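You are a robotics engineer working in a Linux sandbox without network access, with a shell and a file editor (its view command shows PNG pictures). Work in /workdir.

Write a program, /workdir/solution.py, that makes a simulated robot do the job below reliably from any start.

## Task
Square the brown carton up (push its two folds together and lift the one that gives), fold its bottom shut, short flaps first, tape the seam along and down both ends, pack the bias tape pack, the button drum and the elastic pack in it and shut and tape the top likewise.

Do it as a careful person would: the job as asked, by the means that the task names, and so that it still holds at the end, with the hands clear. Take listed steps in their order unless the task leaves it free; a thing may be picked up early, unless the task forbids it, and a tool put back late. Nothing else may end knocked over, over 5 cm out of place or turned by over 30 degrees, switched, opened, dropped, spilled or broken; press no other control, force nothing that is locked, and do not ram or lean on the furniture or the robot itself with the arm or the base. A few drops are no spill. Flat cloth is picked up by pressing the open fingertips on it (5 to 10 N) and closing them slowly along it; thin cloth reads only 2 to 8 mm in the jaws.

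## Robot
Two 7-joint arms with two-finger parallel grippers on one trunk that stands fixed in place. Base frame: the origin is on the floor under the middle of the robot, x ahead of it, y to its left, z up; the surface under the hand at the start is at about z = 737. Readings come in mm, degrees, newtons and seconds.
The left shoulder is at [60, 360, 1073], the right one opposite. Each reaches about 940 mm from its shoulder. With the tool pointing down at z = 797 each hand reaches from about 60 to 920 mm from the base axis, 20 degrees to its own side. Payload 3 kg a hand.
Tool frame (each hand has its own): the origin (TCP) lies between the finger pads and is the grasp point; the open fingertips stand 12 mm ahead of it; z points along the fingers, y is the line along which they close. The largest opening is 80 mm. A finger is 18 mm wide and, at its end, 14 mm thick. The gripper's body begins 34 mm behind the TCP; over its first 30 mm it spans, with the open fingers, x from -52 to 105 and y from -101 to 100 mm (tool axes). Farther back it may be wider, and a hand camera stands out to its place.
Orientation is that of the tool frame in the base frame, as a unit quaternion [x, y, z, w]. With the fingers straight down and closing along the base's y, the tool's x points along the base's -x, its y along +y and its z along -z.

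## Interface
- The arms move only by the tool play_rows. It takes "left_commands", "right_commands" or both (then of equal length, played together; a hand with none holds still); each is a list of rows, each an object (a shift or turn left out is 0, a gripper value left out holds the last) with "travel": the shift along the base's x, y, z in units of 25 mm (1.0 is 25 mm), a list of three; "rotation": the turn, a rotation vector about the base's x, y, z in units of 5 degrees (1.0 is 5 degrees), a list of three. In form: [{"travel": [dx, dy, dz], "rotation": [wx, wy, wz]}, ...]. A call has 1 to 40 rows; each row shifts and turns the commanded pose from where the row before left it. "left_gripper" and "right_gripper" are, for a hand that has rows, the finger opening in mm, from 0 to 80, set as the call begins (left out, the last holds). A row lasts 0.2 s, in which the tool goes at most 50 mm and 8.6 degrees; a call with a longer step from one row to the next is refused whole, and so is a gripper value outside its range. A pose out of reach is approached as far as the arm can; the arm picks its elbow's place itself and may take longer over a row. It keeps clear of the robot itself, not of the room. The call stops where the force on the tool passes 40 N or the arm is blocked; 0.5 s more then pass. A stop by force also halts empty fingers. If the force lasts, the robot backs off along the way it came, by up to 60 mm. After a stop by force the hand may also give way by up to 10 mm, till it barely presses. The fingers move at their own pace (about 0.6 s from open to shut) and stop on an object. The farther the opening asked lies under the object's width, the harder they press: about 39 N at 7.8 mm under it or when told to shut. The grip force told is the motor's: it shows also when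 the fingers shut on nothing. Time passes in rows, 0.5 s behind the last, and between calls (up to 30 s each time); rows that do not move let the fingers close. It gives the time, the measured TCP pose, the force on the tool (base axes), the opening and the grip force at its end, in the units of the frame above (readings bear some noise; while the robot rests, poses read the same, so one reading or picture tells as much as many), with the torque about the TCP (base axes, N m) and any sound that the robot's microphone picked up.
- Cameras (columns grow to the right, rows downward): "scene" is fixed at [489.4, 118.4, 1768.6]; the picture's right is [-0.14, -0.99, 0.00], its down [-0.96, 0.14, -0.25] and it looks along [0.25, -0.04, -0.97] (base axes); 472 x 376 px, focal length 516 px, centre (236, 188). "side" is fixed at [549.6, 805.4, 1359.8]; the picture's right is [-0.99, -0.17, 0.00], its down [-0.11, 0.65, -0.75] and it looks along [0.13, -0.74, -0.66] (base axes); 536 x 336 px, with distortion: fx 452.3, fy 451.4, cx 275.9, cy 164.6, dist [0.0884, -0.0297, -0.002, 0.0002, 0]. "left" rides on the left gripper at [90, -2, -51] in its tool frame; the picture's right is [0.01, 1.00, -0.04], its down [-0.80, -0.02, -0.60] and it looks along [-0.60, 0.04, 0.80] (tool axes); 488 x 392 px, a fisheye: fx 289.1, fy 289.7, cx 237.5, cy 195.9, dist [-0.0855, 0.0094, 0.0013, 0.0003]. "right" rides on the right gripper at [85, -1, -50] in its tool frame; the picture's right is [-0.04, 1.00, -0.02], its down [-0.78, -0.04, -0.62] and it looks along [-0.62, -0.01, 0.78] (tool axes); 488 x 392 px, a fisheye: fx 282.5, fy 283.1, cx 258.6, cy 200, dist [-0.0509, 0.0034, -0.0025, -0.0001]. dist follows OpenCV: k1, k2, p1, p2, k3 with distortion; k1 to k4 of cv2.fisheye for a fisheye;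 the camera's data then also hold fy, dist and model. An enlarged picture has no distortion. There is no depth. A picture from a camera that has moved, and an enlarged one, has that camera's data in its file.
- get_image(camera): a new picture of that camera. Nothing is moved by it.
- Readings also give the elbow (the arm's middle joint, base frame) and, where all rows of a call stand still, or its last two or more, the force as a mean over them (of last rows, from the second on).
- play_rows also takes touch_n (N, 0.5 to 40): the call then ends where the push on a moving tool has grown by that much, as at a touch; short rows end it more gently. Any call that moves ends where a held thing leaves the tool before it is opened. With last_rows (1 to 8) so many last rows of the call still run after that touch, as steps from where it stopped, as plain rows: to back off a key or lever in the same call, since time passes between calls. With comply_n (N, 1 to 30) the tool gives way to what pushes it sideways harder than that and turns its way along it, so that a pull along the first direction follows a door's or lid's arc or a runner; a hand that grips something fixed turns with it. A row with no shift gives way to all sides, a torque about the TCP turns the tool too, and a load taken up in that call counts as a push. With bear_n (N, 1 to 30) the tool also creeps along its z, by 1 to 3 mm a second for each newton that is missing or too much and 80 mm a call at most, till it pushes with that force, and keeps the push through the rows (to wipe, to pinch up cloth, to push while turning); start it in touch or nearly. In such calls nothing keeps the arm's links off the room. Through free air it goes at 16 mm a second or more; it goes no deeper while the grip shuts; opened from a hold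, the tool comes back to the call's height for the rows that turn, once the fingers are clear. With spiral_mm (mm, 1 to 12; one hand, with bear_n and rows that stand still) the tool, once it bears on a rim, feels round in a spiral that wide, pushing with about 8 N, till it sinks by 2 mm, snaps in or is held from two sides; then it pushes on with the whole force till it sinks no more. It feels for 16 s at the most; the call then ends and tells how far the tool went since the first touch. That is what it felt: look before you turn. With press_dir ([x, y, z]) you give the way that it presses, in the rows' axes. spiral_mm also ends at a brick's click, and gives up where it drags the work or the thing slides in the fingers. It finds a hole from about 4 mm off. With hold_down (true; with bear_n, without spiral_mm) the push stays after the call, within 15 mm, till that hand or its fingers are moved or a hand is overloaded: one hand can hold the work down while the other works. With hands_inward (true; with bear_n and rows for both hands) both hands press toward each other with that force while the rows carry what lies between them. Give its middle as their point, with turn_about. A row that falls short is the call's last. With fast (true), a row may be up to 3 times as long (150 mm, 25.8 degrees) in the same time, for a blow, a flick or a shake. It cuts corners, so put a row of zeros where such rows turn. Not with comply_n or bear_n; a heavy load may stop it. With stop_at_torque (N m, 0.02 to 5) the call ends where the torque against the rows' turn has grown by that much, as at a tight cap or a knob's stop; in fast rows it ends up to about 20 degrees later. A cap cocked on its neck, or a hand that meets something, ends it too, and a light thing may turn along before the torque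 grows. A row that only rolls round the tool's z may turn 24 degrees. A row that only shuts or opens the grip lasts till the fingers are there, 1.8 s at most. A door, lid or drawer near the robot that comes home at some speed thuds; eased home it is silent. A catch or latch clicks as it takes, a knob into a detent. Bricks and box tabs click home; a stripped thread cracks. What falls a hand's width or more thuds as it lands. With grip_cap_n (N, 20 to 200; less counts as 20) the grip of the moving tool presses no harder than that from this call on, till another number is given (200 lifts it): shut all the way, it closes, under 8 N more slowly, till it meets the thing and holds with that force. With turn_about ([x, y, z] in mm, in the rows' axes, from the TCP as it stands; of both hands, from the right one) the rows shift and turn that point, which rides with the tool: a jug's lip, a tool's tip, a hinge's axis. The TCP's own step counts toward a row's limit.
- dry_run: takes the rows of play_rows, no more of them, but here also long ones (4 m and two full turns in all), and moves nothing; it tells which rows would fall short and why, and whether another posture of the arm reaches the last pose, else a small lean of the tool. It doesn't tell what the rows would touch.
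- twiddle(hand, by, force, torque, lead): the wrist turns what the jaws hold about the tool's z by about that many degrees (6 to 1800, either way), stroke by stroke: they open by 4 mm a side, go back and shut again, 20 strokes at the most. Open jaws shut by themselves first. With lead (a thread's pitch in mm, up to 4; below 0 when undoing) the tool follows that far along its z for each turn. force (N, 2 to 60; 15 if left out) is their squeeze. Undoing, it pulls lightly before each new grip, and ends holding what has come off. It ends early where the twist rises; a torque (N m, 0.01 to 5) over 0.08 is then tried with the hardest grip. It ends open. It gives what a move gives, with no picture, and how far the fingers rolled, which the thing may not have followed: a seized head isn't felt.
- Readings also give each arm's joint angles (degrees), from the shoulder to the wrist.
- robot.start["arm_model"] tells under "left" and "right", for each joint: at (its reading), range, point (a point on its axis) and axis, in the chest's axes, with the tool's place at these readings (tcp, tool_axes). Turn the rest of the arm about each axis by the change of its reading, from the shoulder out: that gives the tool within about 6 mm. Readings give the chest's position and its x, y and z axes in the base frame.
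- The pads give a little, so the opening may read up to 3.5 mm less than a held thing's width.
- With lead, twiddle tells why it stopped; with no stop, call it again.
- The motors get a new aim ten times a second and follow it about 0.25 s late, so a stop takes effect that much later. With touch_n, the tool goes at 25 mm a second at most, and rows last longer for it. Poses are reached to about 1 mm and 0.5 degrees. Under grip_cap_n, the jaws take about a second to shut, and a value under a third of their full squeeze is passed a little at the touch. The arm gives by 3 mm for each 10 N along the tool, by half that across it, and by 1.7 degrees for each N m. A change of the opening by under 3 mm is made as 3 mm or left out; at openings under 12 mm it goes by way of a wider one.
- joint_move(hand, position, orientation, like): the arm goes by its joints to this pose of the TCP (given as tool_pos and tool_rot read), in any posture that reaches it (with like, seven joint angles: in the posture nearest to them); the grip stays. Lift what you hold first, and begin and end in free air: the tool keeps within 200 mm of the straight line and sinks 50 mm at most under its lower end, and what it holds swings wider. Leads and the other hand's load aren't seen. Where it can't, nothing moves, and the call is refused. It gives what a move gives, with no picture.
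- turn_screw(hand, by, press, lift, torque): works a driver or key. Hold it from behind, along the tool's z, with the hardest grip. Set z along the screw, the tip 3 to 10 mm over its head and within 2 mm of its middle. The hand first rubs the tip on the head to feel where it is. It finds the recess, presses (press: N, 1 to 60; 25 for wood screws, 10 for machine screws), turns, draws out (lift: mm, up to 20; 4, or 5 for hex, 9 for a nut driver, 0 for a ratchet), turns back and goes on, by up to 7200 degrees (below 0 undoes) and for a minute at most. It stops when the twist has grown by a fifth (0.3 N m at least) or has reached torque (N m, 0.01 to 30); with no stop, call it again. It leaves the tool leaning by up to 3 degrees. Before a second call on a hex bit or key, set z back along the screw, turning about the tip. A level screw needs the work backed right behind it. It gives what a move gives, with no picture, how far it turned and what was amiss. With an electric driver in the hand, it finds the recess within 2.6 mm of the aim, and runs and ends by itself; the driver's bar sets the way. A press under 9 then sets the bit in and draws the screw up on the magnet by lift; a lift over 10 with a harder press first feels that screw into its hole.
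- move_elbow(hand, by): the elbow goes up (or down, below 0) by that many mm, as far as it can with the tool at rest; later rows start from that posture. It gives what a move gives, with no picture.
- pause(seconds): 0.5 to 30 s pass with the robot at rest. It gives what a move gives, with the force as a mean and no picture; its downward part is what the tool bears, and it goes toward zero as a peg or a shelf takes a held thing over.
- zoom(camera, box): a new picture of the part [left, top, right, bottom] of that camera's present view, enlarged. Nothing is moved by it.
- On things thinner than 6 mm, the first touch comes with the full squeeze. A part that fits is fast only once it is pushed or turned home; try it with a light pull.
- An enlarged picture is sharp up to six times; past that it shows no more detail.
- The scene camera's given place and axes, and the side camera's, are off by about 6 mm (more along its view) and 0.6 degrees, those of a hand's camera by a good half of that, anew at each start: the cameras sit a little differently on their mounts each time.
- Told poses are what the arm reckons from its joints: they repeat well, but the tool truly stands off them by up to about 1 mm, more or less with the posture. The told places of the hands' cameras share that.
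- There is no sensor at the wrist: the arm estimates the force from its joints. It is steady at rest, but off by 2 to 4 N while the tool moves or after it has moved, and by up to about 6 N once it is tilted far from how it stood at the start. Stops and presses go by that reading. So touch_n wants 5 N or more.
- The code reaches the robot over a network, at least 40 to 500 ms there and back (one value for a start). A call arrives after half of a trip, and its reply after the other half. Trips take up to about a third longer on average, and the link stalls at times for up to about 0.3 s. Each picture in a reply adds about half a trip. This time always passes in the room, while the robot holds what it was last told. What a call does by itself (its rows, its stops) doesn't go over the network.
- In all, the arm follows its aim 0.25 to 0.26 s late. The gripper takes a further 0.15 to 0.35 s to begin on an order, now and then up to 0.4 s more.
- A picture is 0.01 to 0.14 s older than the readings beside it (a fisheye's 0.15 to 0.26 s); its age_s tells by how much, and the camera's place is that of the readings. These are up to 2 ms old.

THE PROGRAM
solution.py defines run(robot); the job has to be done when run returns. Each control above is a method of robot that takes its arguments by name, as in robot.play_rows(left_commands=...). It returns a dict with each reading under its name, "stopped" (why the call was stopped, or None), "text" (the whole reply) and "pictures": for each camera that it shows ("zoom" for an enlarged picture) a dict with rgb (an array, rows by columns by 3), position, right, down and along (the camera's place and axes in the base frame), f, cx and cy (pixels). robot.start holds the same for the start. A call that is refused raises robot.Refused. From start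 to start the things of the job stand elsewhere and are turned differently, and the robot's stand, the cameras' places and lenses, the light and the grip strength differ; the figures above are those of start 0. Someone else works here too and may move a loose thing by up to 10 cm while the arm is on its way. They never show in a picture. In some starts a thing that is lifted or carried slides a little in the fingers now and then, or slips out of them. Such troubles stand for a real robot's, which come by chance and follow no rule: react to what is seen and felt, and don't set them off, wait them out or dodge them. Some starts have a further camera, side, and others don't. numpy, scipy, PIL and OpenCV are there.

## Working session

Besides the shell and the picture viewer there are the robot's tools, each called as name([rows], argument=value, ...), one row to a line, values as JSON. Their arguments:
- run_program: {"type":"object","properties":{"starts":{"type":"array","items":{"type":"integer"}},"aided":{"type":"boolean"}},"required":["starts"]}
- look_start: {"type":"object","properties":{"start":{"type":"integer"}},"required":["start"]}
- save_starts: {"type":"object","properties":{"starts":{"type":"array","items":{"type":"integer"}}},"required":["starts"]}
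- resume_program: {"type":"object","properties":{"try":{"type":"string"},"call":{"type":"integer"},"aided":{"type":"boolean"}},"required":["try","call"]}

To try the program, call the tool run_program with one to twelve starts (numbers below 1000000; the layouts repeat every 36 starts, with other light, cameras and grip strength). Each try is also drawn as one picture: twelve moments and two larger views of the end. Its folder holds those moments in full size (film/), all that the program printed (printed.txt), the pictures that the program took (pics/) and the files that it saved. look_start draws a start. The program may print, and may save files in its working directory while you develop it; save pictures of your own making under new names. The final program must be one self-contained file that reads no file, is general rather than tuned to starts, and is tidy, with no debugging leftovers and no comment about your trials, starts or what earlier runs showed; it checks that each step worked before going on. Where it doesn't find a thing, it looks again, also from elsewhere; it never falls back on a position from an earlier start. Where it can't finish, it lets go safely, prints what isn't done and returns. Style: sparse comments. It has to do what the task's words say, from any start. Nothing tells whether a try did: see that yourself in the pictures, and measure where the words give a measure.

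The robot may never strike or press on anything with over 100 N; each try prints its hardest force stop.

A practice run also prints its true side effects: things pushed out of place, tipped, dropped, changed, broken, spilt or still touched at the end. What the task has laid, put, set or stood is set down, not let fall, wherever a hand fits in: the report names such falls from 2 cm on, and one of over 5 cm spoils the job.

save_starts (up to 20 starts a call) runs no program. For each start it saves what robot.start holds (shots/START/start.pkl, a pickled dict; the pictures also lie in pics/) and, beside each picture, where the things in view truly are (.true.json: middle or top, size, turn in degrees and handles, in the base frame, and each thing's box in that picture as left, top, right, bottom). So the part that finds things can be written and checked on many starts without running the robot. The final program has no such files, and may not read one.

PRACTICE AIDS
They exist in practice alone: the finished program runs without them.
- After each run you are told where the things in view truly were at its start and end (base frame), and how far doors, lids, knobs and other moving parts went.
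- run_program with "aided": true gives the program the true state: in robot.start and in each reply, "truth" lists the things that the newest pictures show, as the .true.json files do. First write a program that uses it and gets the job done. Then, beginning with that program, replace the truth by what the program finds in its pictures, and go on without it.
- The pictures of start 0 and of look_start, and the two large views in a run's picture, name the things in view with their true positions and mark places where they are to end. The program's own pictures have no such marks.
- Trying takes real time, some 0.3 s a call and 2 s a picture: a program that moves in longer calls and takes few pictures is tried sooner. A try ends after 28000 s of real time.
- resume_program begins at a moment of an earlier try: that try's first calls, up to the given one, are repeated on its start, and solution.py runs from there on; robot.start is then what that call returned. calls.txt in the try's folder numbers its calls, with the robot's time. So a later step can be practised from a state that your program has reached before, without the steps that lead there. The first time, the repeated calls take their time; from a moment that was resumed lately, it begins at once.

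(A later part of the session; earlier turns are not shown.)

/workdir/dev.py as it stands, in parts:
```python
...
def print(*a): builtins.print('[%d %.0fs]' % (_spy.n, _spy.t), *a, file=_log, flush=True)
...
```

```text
truly, at the end (base frame, mm): brown carton middle [412.0, -75.0, 784.0], turned -167.0 degrees; bias tape pack middle [400.0, -22.0, 751.0], turned 104.0 degrees; brown carton inside top [395.0, 0.0, 740.0], turned -167.0 degrees; button drum middle [381.0, 43.0, 752.0], turned 100.0 degrees; elastic pack middle [394.0, -21.0, 781.0], turned 104.0 degrees; brown carton front top flap middle [403.0, -37.0, 835.0], turned to 90.2 degrees (shut 90.0, open 0.0); red tape gun middle [656.0, 318.0, 761.0], turned 0.0 degrees; brown carton left top flap middle [464.0, 15.0, 831.0], turned to 89.9 degrees (shut 90.0, open 0.0); brown carton back top flap middle [380.0, 36.0, 835.0], turned to 90.2 degrees (shut 90.0, open 0.0); brown carton right top flap middle [319.0, -15.0, 831.0], turned to 89.9 degrees (shut 90.0, open 0.0); brown carton left wall middle [500.0, 25.0, 784.0], turned to 87.4 degrees (shut 90.0, open 0.0); order board middle [563.0, -326.0, 738.0], turned -105.0 degrees; brown carton front bottom flap middle [403.0, -37.0, 734.0], turned to 90.0 degrees (shut 90.0, open 0.0); brown carton left bottom flap middle [464.0, 15.0, 737.0], turned to 89.7 degrees (shut 90.0, open 0.0); brown carton right wall middle [282.0, -26.0, 784.0], turned to 87.4 degrees (shut 90.0, open 0.0); blue shorts middle [709.0, 557.0, 784.0], its own corners (two of the hem, then the upper outer ends) [[757.0, 597.0, 753.0], [645.0, 597.0, 753.0], [632.0, 623.0, 777.0], [767.0, 639.0, 756.0]], the middle of its top edge [626.0, 580.0, 797.0], 19% lying open
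truly, parts that move: brown carton left bottom flap turns from 90 (shut) to 0 (open) degrees: 0 at the start, 0 to 99.8 on the way, 89.7 at the end; brown carton front bottom flap turns from 90 (shut) to 0 (open) degrees: 0 at the start, -0.1 to 90.3 on the way, 90 at the end; brown carton left wall turns from 90 (shut) to 0 (open) degrees: 2 at the start, 2 to 90.3 on the way, 87.4 at the end; brown carton back bottom flap turns from 90 (shut) to 0 (open) degrees: 0 at the start, -0.5 to 90.3 on the way, 90 at the end; brown carton right bottom flap turns from 90 (shut) to 0 (open) degrees: -0 at the start, -0 to 90.3 on the way, 89.7 at the end; brown carton back top flap turns from 90 (shut) to 0 (open) degrees: 0 at the start, -90.1 to 90.3 on the way, 90.2 at the end; brown carton back wall turns from 90 (shut) to 0 (open) degrees: 178 at the start, 89.8 to 178 on the way, 92.6 at the end; brown carton front top flap turns from 90 (shut) to 0 (open) degrees: 0 at the start, -3.5 to 90.3 on the way, 90.2 at the end
The carton is packed and taped.

start 206: the program ran to its end; ended at 831 s after 406 calls; force stops 0; side effects: none; picture: runs/105_start206/film.png
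truly, at the start (base frame, mm): bias tape pack middle [776.0, -222.0, 764.0], turned -158.0 degrees; brown carton inside top [719.0, 208.0, 818.0], turned 148.0 degrees; button drum middle [717.0, -164.0, 766.0], turned -81.0 degrees; elastic pack middle [832.0, -153.0, 763.0], turned 172.0 degrees; brown carton back top flap middle [522.0, 175.0, 750.0], turned to 0.0 degrees (shut 90.0, open 0.0); brown carton right top flap middle [494.0, 196.0, 744.0], turned to -0.0 degrees (shut 90.0, open 0.0); brown carton back wall middle [569.0, 250.0, 750.0], turned to 178.0 degrees (shut 90.0, open 0.0); brown carton back bottom flap middle [616.0, 325.0, 750.0], turned to 0.0 degrees (shut 90.0, open 0.0); brown carton front top flap middle [649.0, 95.0, 741.0], turned to 0.0 degrees (shut 90.0, open 0.0); order board middle [778.0, -189.0, 745.0], turned -91.0 degrees; brown carton left top flap middle [681.0, 80.0, 748.0], turned to 0.0 degrees (shut 90.0, open 0.0); brown carton left wall middle [726.0, 152.0, 748.0], turned to 2.0 degrees (shut 90.0, open 0.0); brown carton front bottom flap middle [743.0, 246.0, 741.0], turned to 0.0 degrees (shut 90.0, open 0.0); brown carton left bottom flap middle [771.0, 224.0, 748.0], turned to 0.0 degrees (shut 90.0, open 0.0); small yellow t-shirt middle [859.0, -448.0, 791.0], its own corners (two of the hem, then the upper outer ends) [[870.0, -526.0, 760.0], [856.0, -455.0, 760.0], [953.0, -390.0, 760.0], [787.0, -509.0, 760.0]], the middle of its top edge [874.0, -362.0, 764.0], 20% lying open
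truly, at the end (base frame, mm): brown carton middle [421.0, -14.0, 792.0], turned -166.0 degrees; bias tape pack middle [407.0, 37.0, 757.0], turned 102.0 degrees; brown carton inside top [403.0, 60.0, 747.0], turned -166.0 degrees; button drum middle [386.0, 101.0, 759.0], turned 118.0 degrees; elastic pack middle [404.0, 39.0, 784.0], turned -76.0 degrees; brown carton front top flap middle [412.0, 23.0, 842.0], turned to 90.2 degrees (shut 90.0, open 0.0); red tape gun middle [757.0, 447.0, 768.0], turned 12.0 degrees; brown carton left top flap middle [472.0, 76.0, 839.0], turned to 89.8 degrees (shut 90.0, open 0.0); brown carton back top flap middle [388.0, 96.0, 842.0], turned to 90.1 degrees (shut 90.0, open 0.0); brown carton left wall middle [508.0, 86.0, 792.0], turned to 87.5 degrees (shut 90.0, open 0.0); brown carton right top flap middle [328.0, 43.0, 839.0], turned to 89.8 degrees (shut 90.0, open 0.0); brown carton front bottom flap middle [412.0, 23.0, 741.0], turned to 90.0 degrees (shut 90.0, open 0.0); brown carton left bottom flap middle [472.0, 76.0, 745.0], turned to 89.7 degrees (shut 90.0, open 0.0); brown carton right wall middle [291.0, 33.0, 792.0], turned to 87.5 degrees (shut 90.0, open 0.0); brown carton back wall middle [378.0, 133.0, 792.0], turned to 92.5 degrees (shut 90.0, open 0.0); brown carton back bottom flap middle [388.0, 96.0, 741.0], turned to 90.0 degrees (shut 90.0, open 0.0)
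truly, parts that move: brown carton back top flap turns from 90 (shut) to 0 (open) degrees: 0 at the start, -92.3 to 90.3 on the way, 90.1 at the end; brown carton right top flap turns from 90 (shut) to 0 (open) degrees: -0 at the start, -0.1 to 99.7 on the way, 89.8 at the end; brown carton back wall turns from 90 (shut) to 0 (open) degrees: 178 at the start, 89.2 to 178 on the way, 92.5 at the end; brown carton back bottom flap turns from 90 (shut) to 0 (open) degrees: 0 at the start, 0 to 90.3 on the way, 90 at the end; brown carton front top flap turns from 90 (shut) to 0 (open) degrees: 0 at the start, -3.2 to 90.2 on the way, 90.2 at the end; brown carton left top flap turns from 90 (shut) to 0 (open) degrees: 0 at the start, 0 to 90.5 on the way, 89.8 at the end; brown carton left wall turns from 90 (shut) to 0 (open) degrees: 2 at the start, 2 to 90.8 on the way, 87.5 at the end; brown carton front bottom flap turns from 90 (shut) to 0 (open) degrees: 0 at the start, -0.1 to 90.2 on the way, 90 at the end
Taping stopped: the tape gun has slid in the fingers
The carton is packed and taped.

start 207: the program ran to its end; ended at 768 s after 373 calls; force stops 0; side effects: none; picture: runs/105_start207/film.png
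truly, at the start (base frame, mm): bias tape pack middle [691.0, -259.0, 756.0], turned 107.0 degrees; brown carton inside top [722.0, 252.0, 809.0], turned -168.0 degrees; button drum middle [679.0, -189.0, 757.0], turned 17.0 degrees; elastic pack middle [752.0, -177.0, 755.0], turned -7.0 degrees; brown carton back bottom flap middle [566.0, 265.0, 742.0], turned to 0.0 degrees (shut 90.0, open 0.0); brown carton back wall middle [584.0, 178.0, 742.0], turned to 178.0 degrees (shut 90.0, open 0.0); order board middle [723.0, -214.0, 736.0], turned -93.0 degrees; brown carton back top flap middle [602.0, 91.0, 742.0], turned to 0.0 degrees (shut 90.0, open 0.0); brown carton front bottom flap middle [712.0, 296.0, 733.0], turned to 0.0 degrees (shut 90.0, open 0.0); brown carton left bottom flap middle [748.0, 299.0, 739.0], turned to 0.0 degrees (shut 90.0, open 0.0); small yellow t-shirt middle [685.0, -459.0, 783.0], its own corners (two of the hem, then the upper outer ends) [[680.0, -538.0, 753.0], [681.0, -466.0, 753.0], [789.0, -423.0, 752.0], [602.0, -504.0, 752.0]], the middle of its top edge [719.0, -379.0, 756.0], 21% lying open; brown carton left wall middle [765.0, 216.0, 739.0], turned to 2.0 degrees (shut 90.0, open 0.0); brown carton front top flap middle [749.0, 122.0, 733.0], turned to 0.0 degrees (shut 90.0, open 0.0)
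truly, at the end (base frame, mm): brown carton middle [450.0, -8.0, 783.0], turned -166.0 degrees; bias tape pack middle [435.0, 42.0, 749.0], turned -76.0 degrees; brown carton inside top [432.0, 66.0, 739.0], turned -166.0 degrees; button drum middle [416.0, 105.0, 750.0], turned 122.0 degrees; elastic pack middle [432.0, 45.0, 777.0], turned 104.0 degrees; brown carton front top flap middle [441.0, 29.0, 834.0], turned to 90.2 degrees (shut 90.0, open 0.0); red tape gun middle [792.0, 464.0, 760.0], turned -8.0 degrees; brown carton left top flap middle [501.0, 81.0, 830.0], turned to 89.9 degrees (shut 90.0, open 0.0); brown carton back top flap middle [417.0, 102.0, 834.0], turned to 90.2 degrees (shut 90.0, open 0.0); brown carton left wall middle [538.0, 92.0, 783.0], turned to 87.5 degrees (shut 90.0, open 0.0); brown carton right top flap middle [357.0, 50.0, 830.0], turned to 89.9 degrees (shut 90.0, open 0.0); brown carton front bottom flap middle [441.0, 29.0, 733.0], turned to 90.0 degrees (shut 90.0, open 0.0); brown carton left bottom flap middle [501.0, 81.0, 736.0], turned to 89.7 degrees (shut 90.0, open 0.0); order board middle [723.0, -214.0, 736.0], turned -93.0 degrees; brown carton right wall middle [320.0, 39.0, 783.0], turned to 87.5 degrees (shut 90.0, open 0.0); blue shorts middle [940.0, 666.0, 783.0], its own corners (two of the hem, then the upper outer ends) [[983.0, 711.0, 752.0], [872.0, 700.0, 752.0], [857.0, 725.0, 777.0], [990.0, 753.0, 756.0]], the middle of its top edge [855.0, 682.0, 796.0], 19% lying open
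truly, parts that move: brown carton back bottom flap turns from 90 (shut) to 0 (open) degrees: 0 at the start, 0 to 90.3 on the way, 90 at the end; brown carton back wall turns from 90 (shut) to 0 (open) degrees: 178 at the start, 89.3 to 178 on the way, 92.5 at the end; brown carton back top flap turns from 90 (shut) to 0 (open) degrees: 0 at the start, -93 to 90.3 on the way, 90.2 at the end; brown carton front bottom flap turns from 90 (shut) to 0 (open) degrees: 0 at the start, -0.1 to 90.3 on the way, 90 at the end; brown carton left bottom flap turns from 90 (shut) to 0 (open) degrees: 0 at the start, 0 to 99.4 on the way, 89.7 at the end; brown carton left wall turns from 90 (shut) to 0 (open) degrees: 2 at the start, 2 to 90.7 on the way, 87.5 at the end; brown carton front top flap turns from 90 (shut) to 0 (open) degrees: 0 at the start, -2.8 to 90.3 on the way, 90.2 at the end; brown carton right top flap turns from 90 (shut) to 0 (open) degrees: -0 at the start, -0.1 to 99.6 on the way, 89.9 at the end
The carton is packed and taped.

start 208: the program ran to its end; ended at 808 s after 402 calls; force stops 0; side effects: none; picture: runs/105_start208/film.png
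truly, at the start (base frame, mm): bias tape pack middle [637.0, -185.0, 760.0], turned -177.0 degrees; brown carton inside top [662.0, 283.0, 812.0], turned -179.0 degrees; button drum middle [685.0, -76.0, 760.0], turned 127.0 degrees; elastic pack middle [756.0, -170.0, 759.0], turned 103.0 degrees; brown carton back bottom flap middle [512.0, 326.0, 744.0], turned to 0.0 degrees (shut 90.0, open 0.0); brown carton right bottom flap middle [477.0, 322.0, 738.0], turned to -0.0 degrees (shut 90.0, open 0.0); brown carton back wall middle [513.0, 237.0, 744.0], turned to 178.0 degrees (shut 90.0, open 0.0); brown carton front bottom flap middle [662.0, 328.0, 735.0], turned to 0.0 degrees (shut 90.0, open 0.0); brown carton back top flap middle [514.0, 148.0, 744.0], turned to 0.0 degrees (shut 90.0, open 0.0); order board middle [673.0, -158.0, 739.0], turned -152.0 degrees; brown carton left bottom flap middle [697.0, 324.0, 742.0], turned to 0.0 degrees (shut 90.0, open 0.0); brown carton right top flap middle [479.0, 152.0, 738.0], turned to -0.0 degrees (shut 90.0, open 0.0); brown carton left wall middle [698.0, 239.0, 742.0], turned to 2.0 degrees (shut 90.0, open 0.0); brown carton front top flap middle [664.0, 150.0, 735.0], turned to 0.0 degrees (shut 90.0, open 0.0); brown carton left top flap middle [699.0, 154.0, 742.0], turned to 0.0 degrees (shut 90.0, open 0.0); small yellow t-shirt middle [599.0, -432.0, 784.0], its own corners (two of the hem, then the upper outer ends) [[600.0, -512.0, 754.0], [595.0, -439.0, 754.0], [700.0, -388.0, 754.0], [520.0, -484.0, 754.0]], the middle of its top edge [627.0, -349.0, 758.0], 20% lying open
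truly, at the end (base frame, mm): brown carton middle [404.0, -18.0, 786.0], turned -167.0 degrees; bias tape pack middle [387.0, 34.0, 752.0], turned -76.0 degrees; brown carton inside top [386.0, 57.0, 741.0], turned -167.0 degrees; button drum middle [372.0, 96.0, 752.0], turned -40.0 degrees; elastic pack middle [387.0, 36.0, 781.0], turned -76.0 degrees; brown carton front top flap middle [395.0, 19.0, 836.0], turned to 90.3 degrees (shut 90.0, open 0.0); red tape gun middle [722.0, 500.0, 762.0], turned 25.0 degrees; brown carton left top flap middle [455.0, 72.0, 833.0], turned to 90.0 degrees (shut 90.0, open 0.0); brown carton back top flap middle [371.0, 93.0, 836.0], turned to 90.2 degrees (shut 90.0, open 0.0); brown carton left wall middle [492.0, 82.0, 786.0], turned to 87.5 degrees (shut 90.0, open 0.0); order board middle [673.0, -158.0, 739.0], turned -152.0 degrees; brown carton front bottom flap middle [395.0, 19.0, 735.0], turned to 90.0 degrees (shut 90.0, open 0.0); brown carton left bottom flap middle [455.0, 72.0, 739.0], turned to 89.7 degrees (shut 90.0, open 0.0); blue shorts middle [620.0, 729.0, 785.0], its own corners (two of the hem, then the upper outer ends) [[665.0, 773.0, 754.0], [554.0, 765.0, 754.0], [539.0, 789.0, 778.0], [673.0, 815.0, 757.0]], the middle of its top edge [536.0, 746.0, 798.0], 19% lying open; brown carton right wall middle [274.0, 30.0, 786.0], turned to 87.5 degrees (shut 90.0, open 0.0); brown carton back wall middle [362.0, 130.0, 786.0], turned to 92.5 degrees (shut 90.0, open 0.0)
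truly, parts that move: brown carton back bottom flap turns from 90 (shut) to 0 (open) degrees: 0 at the start, 0 to 90.3 on the way, 90 at the end; brown carton right bottom flap turns from 90 (shut) to 0 (open) degrees: -0 at the start, -0.1 to 90.9 on the way, 89.7 at the end; brown carton back wall turns from 90 (shut) to 0 (open) degrees: 178 at the start, 88.8 to 178 on the way, 92.5 at the end; brown carton front bottom flap turns from 90 (shut) to 0 (open) degrees: 0 at the start, -0.1 to 90.3 on the way, 90 at the end; brown carton back top flap turns from 90 (shut) to 0 (open) degrees: 0 at the start, -91.9 to 90.3 on the way, 90.2 at the end; brown carton left bottom flap turns from 90 (shut) to 0 (open) degrees: 0 at the start, 0 to 99.6 on the way, 89.7 at the end; brown carton right top flap turns from 90 (shut) to 0 (open) degrees: -0 at the start, -0.1 to 99.5 on the way, 90 at the end; brown carton left wall turns from 90 (shut) to 0 (open) degrees: 2 at the start, 2 to 91.2 on the way, 87.5 at the end
Packing the elastic pack stopped: the fingers missed the elastic pack
The carton is packed and taped.

start 209: the program ran to its end; ended at 787 s after 367 calls; force stops 0; side effects: none; picture: runs/105_start209/film.png
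truly, at the start (base frame, mm): brown carton middle [612.0, 260.0, 743.0], turned -135.0 degrees; bias tape pack middle [681.0, -131.0, 767.0], turned -61.0 degrees; brown carton inside top [580.0, 292.0, 820.0], turned -135.0 degrees; button drum middle [643.0, -51.0, 770.0], turned -107.0 degrees; elastic pack middle [727.0, -73.0, 766.0], turned 141.0 degrees; brown carton front bottom flap middle [549.0, 323.0, 743.0], turned to 0.0 degrees (shut 90.0, open 0.0); brown carton left bottom flap middle [576.0, 345.0, 749.0], turned to 0.0 degrees (shut 90.0, open 0.0); brown carton back bottom flap middle [443.0, 217.0, 752.0], turned to 0.0 degrees (shut 90.0, open 0.0); brown carton left wall middle [637.0, 285.0, 749.0], turned to 2.0 degrees (shut 90.0, open 0.0); brown carton right bottom flap middle [421.0, 189.0, 746.0], turned to -0.0 degrees (shut 90.0, open 0.0); brown carton back wall middle [506.0, 154.0, 752.0], turned to 178.0 degrees (shut 90.0, open 0.0); brown carton right wall middle [481.0, 129.0, 746.0], turned to 2.0 degrees (shut 90.0, open 0.0); brown carton back top flap middle [569.0, 91.0, 752.0], turned to 0.0 degrees (shut 90.0, open 0.0); brown carton left top flap middle [697.0, 225.0, 749.0], turned to 0.0 degrees (shut 90.0, open 0.0); brown carton front top flap middle [675.0, 198.0, 743.0], turned to 0.0 degrees (shut 90.0, open 0.0); red tape gun middle [565.0, 557.0, 770.0], turned 31.0 degrees
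truly, at the end (base frame, mm): brown carton middle [410.0, -11.0, 794.0], turned -166.0 degrees; bias tape pack middle [391.0, 41.0, 759.0], turned 104.0 degrees; brown carton inside top [391.0, 64.0, 749.0], turned -166.0 degrees; button drum middle [376.0, 107.0, 762.0], turned 87.0 degrees; elastic pack middle [391.0, 44.0, 787.0], turned -77.0 degrees; brown carton front top flap middle [401.0, 26.0, 844.0], turned to 90.3 degrees (shut 90.0, open 0.0); red tape gun middle [567.0, 556.0, 770.0], turned 31.0 degrees; brown carton left top flap middle [460.0, 79.0, 840.0], turned to 89.9 degrees (shut 90.0, open 0.0); brown carton back top flap middle [376.0, 100.0, 844.0], turned to 90.2 degrees (shut 90.0, open 0.0); brown carton right top flap middle [316.0, 47.0, 840.0], turned to 90.0 degrees (shut 90.0, open 0.0); brown carton left wall middle [497.0, 90.0, 794.0], turned to 87.5 degrees (shut 90.0, open 0.0); order board middle [681.0, -105.0, 747.0], turned -109.0 degrees; brown carton front bottom flap middle [401.0, 26.0, 743.0], turned to 90.0 degrees (shut 90.0, open 0.0); brown carton left bottom flap middle [460.0, 79.0, 747.0], turned to 89.7 degrees (shut 90.0, open 0.0); brown carton right wall middle [280.0, 36.0, 794.0], turned to 87.5 degrees (shut 90.0, open 0.0); blue shorts middle [592.0, 796.0, 792.0], its own corners (two of the hem, then the upper outer ends) [[625.0, 850.0, 761.0], [519.0, 814.0, 761.0], [499.0, 835.0, 786.0], [621.0, 893.0, 765.0]], the middle of its top edge [506.0, 792.0, 805.0], 19% lying open
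truly, parts that move: brown carton front bottom flap turns from 90 (shut) to 0 (open) degrees: 0 at the start, 0 to 90.3 on the way, 90 at the end; brown carton left bottom flap turns from 90 (shut) to 0 (open) degrees: 0 at the start, 0 to 99.8 on the way, 89.7 at the end; brown carton back bottom flap turns from 90 (shut) to 0 (open) degrees: 0 at the start, 0 to 90.3 on the way, 90 at the end; brown carton left wall turns from 90 (shut) to 0 (open) degrees: 2 at the start, 2 to 90 on the way, 87.5 at the end; brown carton right bottom flap turns from 90 (shut) to 0 (open) degrees: -0 at the start, -0 to 90.5 on the way, 89.7 at the end; brown carton back wall turns from 90 (shut) to 0 (open) degrees: 178 at the start, 90 to 178 on the way, 92.5 at the end; brown carton right wall turns from 90 (shut) to 0 (open) degrees: 2 at the start, 2 to 90 on the way, 87.5 at the end; brown carton back top flap turns from 90 (shut) to 0 (open) degrees: 0 at the start, -91.7 to 90.3 on the way, 90.2 at the end
The carton is packed and taped.

start 210: the program ran to its end; ended at 825 s after 382 calls; force stops 0; side effects: none; picture: runs/105_start210/film.png
truly, at the start (base frame, mm): brown carton middle [697.0, 199.0, 747.0], turned -103.0 degrees; bias tape pack middle [670.0, -254.0, 771.0], turned -35.0 degrees; brown carton inside top [653.0, 209.0, 824.0], turned -103.0 degrees; button drum middle [598.0, -179.0, 771.0], turned 90.0 degrees; elastic pack middle [730.0, -205.0, 770.0], turned 116.0 degrees; brown carton left bottom flap middle [622.0, 252.0, 754.0], turned to 0.0 degrees (shut 90.0, open 0.0); brown carton left wall middle [705.0, 233.0, 754.0], turned to 2.0 degrees (shut 90.0, open 0.0); brown carton front bottom flap middle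 [610.0, 219.0, 747.0], turned to 0.0 degrees (shut 90.0, open 0.0); order board middle [678.0, -231.0, 751.0], turned -85.0 degrees; brown carton left top flap middle [787.0, 214.0, 754.0], turned to 0.0 degrees (shut 90.0, open 0.0); brown carton front top flap middle [783.0, 179.0, 747.0], turned to 0.0 degrees (shut 90.0, open 0.0); brown carton back bottom flap middle [577.0, 73.0, 756.0], turned to 0.0 degrees (shut 90.0, open 0.0); brown carton back wall middle [663.0, 53.0, 756.0], turned to 178.0 degrees (shut 90.0, open 0.0); brown carton right bottom flap middle [573.0, 37.0, 750.0], turned to -0.0 degrees (shut 90.0, open 0.0); small yellow t-shirt middle [672.0, -466.0, 798.0], its own corners (two of the hem, then the upper outer ends) [[678.0, -545.0, 767.0], [668.0, -473.0, 767.0], [769.0, -415.0, 767.0], [596.0, -522.0, 767.0]], the middle of its top edge [693.0, -381.0, 771.0], 20% lying open; brown carton right wall middle [656.0, 18.0, 750.0], turned to 2.0 degrees (shut 90.0, open 0.0)
truly, at the end (base frame, mm): brown carton middle [409.0, -17.0, 798.0], turned -167.0 degrees; bias tape pack middle [392.0, 34.0, 764.0], turned 103.0 degrees; brown carton inside top [391.0, 58.0, 753.0], turned -167.0 degrees; button drum middle [379.0, 98.0, 764.0], turned -76.0 degrees; elastic pack middle [391.0, 36.0, 794.0], turned -77.0 degrees; brown carton front top flap middle [400.0, 20.0, 848.0], turned to 90.2 degrees (shut 90.0, open 0.0); red tape gun middle [803.0, 426.0, 774.0], turned -2.0 degrees; brown carton left top flap middle [460.0, 72.0, 845.0], turned to 89.9 degrees (shut 90.0, open 0.0); brown carton back top flap middle [376.0, 94.0, 848.0], turned to 90.2 degrees (shut 90.0, open 0.0); brown carton left wall middle [497.0, 82.0,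 798.0], turned to 87.5 degrees (shut 90.0, open 0.0); brown carton front bottom flap middle [400.0, 20.0, 747.0], turned to 90.0 degrees (shut 90.0, open 0.0); brown carton left bottom flap middle [460.0, 72.0, 751.0], turned to 89.7 degrees (shut 90.0, open 0.0); order board middle [678.0, -231.0, 751.0], turned -85.0 degrees; brown carton right wall middle [279.0, 32.0, 798.0], turned to 87.5 degrees (shut 90.0, open 0.0); blue shorts middle [691.0, 669.0, 798.0], its own corners (two of the hem, then the upper outer ends) [[741.0, 706.0, 767.0], [630.0, 714.0, 767.0], [619.0, 740.0, 792.0], [754.0, 748.0, 770.0]], the middle of its top edge [610.0, 698.0, 811.0], 19% lying open; brown carton back wall middle [368.0, 131.0, 798.0], turned to 92.5 degrees (shut 90.0, open 0.0)
truly, parts that move: brown carton left bottom flap turns from 90 (shut) to 0 (open) degrees: 0 at the start, 0 to 99.6 on the way, 89.7 at the end; brown carton left wall turns from 90 (shut) to 0 (open) degrees: 2 at the start, 2 to 91.6 on the way, 87.5 at the end; brown carton front bottom flap turns from 90 (shut) to 0 (open) degrees: 0 at the start, -0.1 to 90.3 on the way, 90 at the end; brown carton left top flap turns from 90 (shut) to 0 (open) degrees: 0 at the start, 0 to 90.3 on the way, 89.9 at the end; brown carton front top flap turns from 90 (shut) to 0 (open) degrees: 0 at the start, -3 to 90.3 on the way, 90.2 at the end; brown carton back bottom flap turns from 90 (shut) to 0 (open) degrees: 0 at the start, 0 to 90.3 on the way, 90 at the end; brown carton back wall turns from 90 (shut) to 0 (open) degrees: 178 at the start, 88.4 to 178 on the way, 92.5 at the end; brown carton right bottom flap turns from 90 (shut) to 0 (open) degrees: -0 at the start, -0 to 90.3 on the way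, 89.7 at the end
Packing the bias tape pack stopped: the fingers missed the bias tape pack
The carton is packed and taped.

start 211: the program ran to its end; ended at 788 s after 364 calls; force stops 0; side effects: none; picture: runs/105_start211/film.png
truly, at the start (base frame, mm): bias tape pack middle [682.0, -168.0, 777.0], turned -65.0 degrees; brown carton inside top [719.0, 264.0, 828.0], turned -158.0 degrees; button drum middle [716.0, -51.0, 777.0], turned -135.0 degrees; elastic pack middle [785.0, -120.0, 776.0], turned -49.0 degrees; order board middle [718.0, -119.0, 755.0], turned -135.0 degrees; brown carton right top flap middle [595.0, 75.0, 754.0], turned to -0.0 degrees (shut 90.0, open 0.0); brown carton back top flap middle [629.0, 85.0, 760.0], turned to 0.0 degrees (shut 90.0, open 0.0); brown carton back bottom flap middle [564.0, 250.0, 760.0], turned to 0.0 degrees (shut 90.0, open 0.0); brown carton right bottom flap middle [532.0, 233.0, 754.0], turned to -0.0 degrees (shut 90.0, open 0.0); brown carton front bottom flap middle [703.0, 305.0, 751.0], turned to 0.0 degrees (shut 90.0, open 0.0); brown carton left bottom flap middle [737.0, 315.0, 758.0], turned to 0.0 degrees (shut 90.0, open 0.0); brown carton right wall middle [564.0, 154.0, 754.0], turned to 2.0 degrees (shut 90.0, open 0.0); brown carton back wall middle [596.0, 167.0, 760.0], turned to 178.0 degrees (shut 90.0, open 0.0)
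truly, at the end (base frame, mm): brown carton middle [450.0, -5.0, 802.0], turned -167.0 degrees; bias tape pack middle [431.0, 47.0, 769.0], turned 103.0 degrees; brown carton inside top [432.0, 70.0, 757.0], turned -167.0 degrees; button drum middle [418.0, 112.0, 769.0], turned 58.0 degrees; brown carton front top flap middle [441.0, 32.0, 852.0], turned to 90.2 degrees (shut 90.0, open 0.0); red tape gun middle [765.0, 517.0, 778.0], turned -17.0 degrees; brown carton left top flap middle [501.0, 84.0, 849.0], turned to 89.9 degrees (shut 90.0, open 0.0); brown carton back top flap middle [417.0, 106.0, 852.0], turned to 90.2 degrees (shut 90.0, open 0.0); brown carton left wall middle [538.0, 94.0, 802.0], turned to 87.4 degrees (shut 90.0, open 0.0); brown carton right top flap middle [357.0, 54.0, 849.0], turned to 89.9 degrees (shut 90.0, open 0.0); blue shorts middle [745.0, 732.0, 800.0], its own corners (two of the hem, then the upper outer ends) [[789.0, 776.0, 769.0], [678.0, 768.0, 769.0], [663.0, 792.0, 794.0], [796.0, 819.0, 772.0]], the middle of its top edge [661.0, 749.0, 813.0], 19% lying open; order board middle [718.0, -119.0, 755.0], turned -135.0 degrees; brown carton front bottom flap middle [441.0, 32.0, 751.0], turned to 90.0 degrees (shut 90.0, open 0.0); brown carton left bottom flap middle [501.0, 84.0, 755.0], turned to 89.7 degrees (shut 90.0, open 0.0); wicker basket middle [735.0, 731.0, 784.0], turned -6.0 degrees; brown carton right wall middle [320.0, 44.0, 802.0], turned to 87.4 degrees (shut 90.0, open 0.0)
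truly, parts that move: brown carton right top flap turns from 90 (shut) to 0 (open) degrees: -0 at the start, -0.1 to 99.6 on the way, 89.9 at the end; brown carton back top flap turns from 90 (shut) to 0 (open) degrees: 0 at the start, -89.4 to 90.3 on the way, 90.2 at the end; brown carton back bottom flap turns from 90 (shut) to 0 (open) degrees: 0 at the start, 0 to 90.3 on the way, 90 at the end; brown carton right bottom flap turns from 90 (shut) to 0 (open) degrees: -0 at the start, -0 to 90.3 on the way, 89.7 at the end; brown carton front bottom flap turns from 90 (shut) to 0 (open) degrees: 0 at the start, 0 to 90.3 on the way, 90 at the end; brown carton left bottom flap turns from 90 (shut) to 0 (open) degrees: 0 at the start, 0 to 99.8 on the way, 89.7 at the end; brown carton right wall turns from 90 (shut) to 0 (open) degrees: 2 at the start, 2 to 90.7 on the way, 87.4 at the end; brown carton back wall turns from 90 (shut) to 0 (open) degrees: 178 at the start, 89.3 to 178 on the way, 92.6 at the end
The carton is packed and taped.
```

```bash
cd /workdir && ls runs/105_start211 runs/105_start211/film; ls runs/105_start211/pics | grep png | tr '\n' ' '; cat mont.py; python3 -c "
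from PIL import Image
print(Image.open('runs/105_start211/film.png').size)"
```

```text
runs/105_start211:
calls.txt
film
film.png
pics
printed.txt
solution.py

runs/105_start211/film:
00_0s.png
01_28s.png
02_55s.png
03_100s.png
04_147s.png
05_187s.png
06_262s.png
07_328s.png
08_457s.png
09_628s.png
10_698s.png
11_788s.png
000_left.png 000_right.png 000_scene.png 000_side.png 005_left.png 006_right.png 007_scene.png 011_left.png 012_right.png 013_scene.png 017_left.png 018_right.png 021_left.png 022_right.png 035_left.png 036_right.png 065_left.png 066_right.png 082_left.png 083_right.png 127_left.png 131_left.png 142_left.png 146_left.png 154_left.png 166_left.png 186_left.png 203_left.png 204_right.png 223_left.png 224_right.png 239_left.png 240_right.png 243_right.png 246_right.png 250_right.png 265_left.png 266_right.png 269_right.png 273_right.png 287_left.png 288_right.png 291_right.png 296_right.png 310_left.png 311_right.png 350_left.png 354_left.png 363_left.png 368_left.png 375_left.png 386_left.png 405_left.png import sys
from PIL import Image, ImageDraw
import os
def mont(files,out='m.png',cols=3,scale=1.0):
    ims=[Image.open(f).convert('RGB') for f in files]
    w=int(max(i.width for i in ims)*scale); h=int(max(i.height for i in ims)*scale)
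    cols=min(cols,len(ims))
    rows=(len(ims)+cols-1)//cols
    W=Image.new('RGB',(w*cols,h*rows))
    d=ImageDraw.Draw(W)
    for k,(i,f) in enumerate(zip(ims,files)):
        i=i.resize((int(i.width*scale),int(i.height*scale)),Image.LANCZOS)
        W.paste(i,((k%cols)*w,(k//cols)*h))
        d.rectangle([(k%cols)*w,(k//cols)*h,(k%cols)*w+110,(k//cols)*h+12],fill=(0,0,0))
        d.text(((k%cols)*w+2,(k//cols)*h),os.path.basename(f),fill=(255,255,0))
    W.save(out)
if __name__=='__main__':
    a=sys.argv[1:]
    mont(a[2:],cols=int(a[0]),scale=float(a[1]))
(1280, 1000)
```

View /workdir/runs/105_start211/film.png

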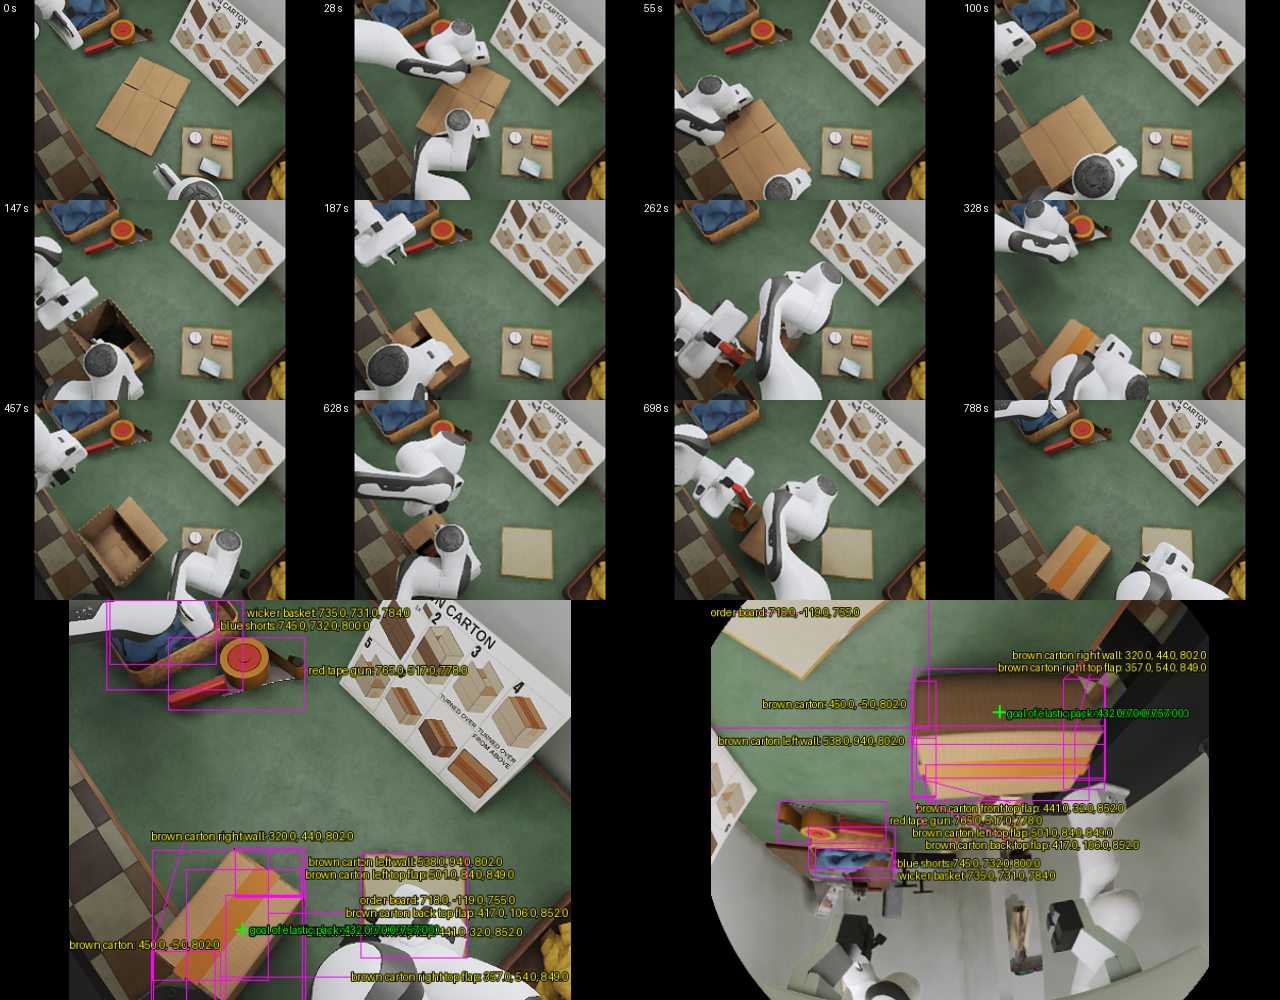

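```bash
cd /workdir && python3 mont.py 3 1.0 runs/105_start211/pics/310_left.png runs/105_start211/pics/311_right.png runs/105_start211/film/09_628s.png && cp m.png m2.png && python3 - <<'E'
from PIL import Image, ImageDraw
import glob
W=Image.new('RGB',(1500,1200))
d=ImageDraw.Draw(W)
for k,s in enumerate(range(200,212)):
    f=sorted(glob.glob(f'runs/105_start{s}/film/*.png'))[-1]
    i=Image.open(f).convert('RGB'); i.thumbnail((375,400))
    W.paste(i,((k%4)*375,(k//4)*300)); d.text(((k%4)*375+3,(k//4)*300+3),str(s),fill=(255,255,0))
W.crop((0,0,1500,900)).save('m.png')
E
```

```text
(no output)
```

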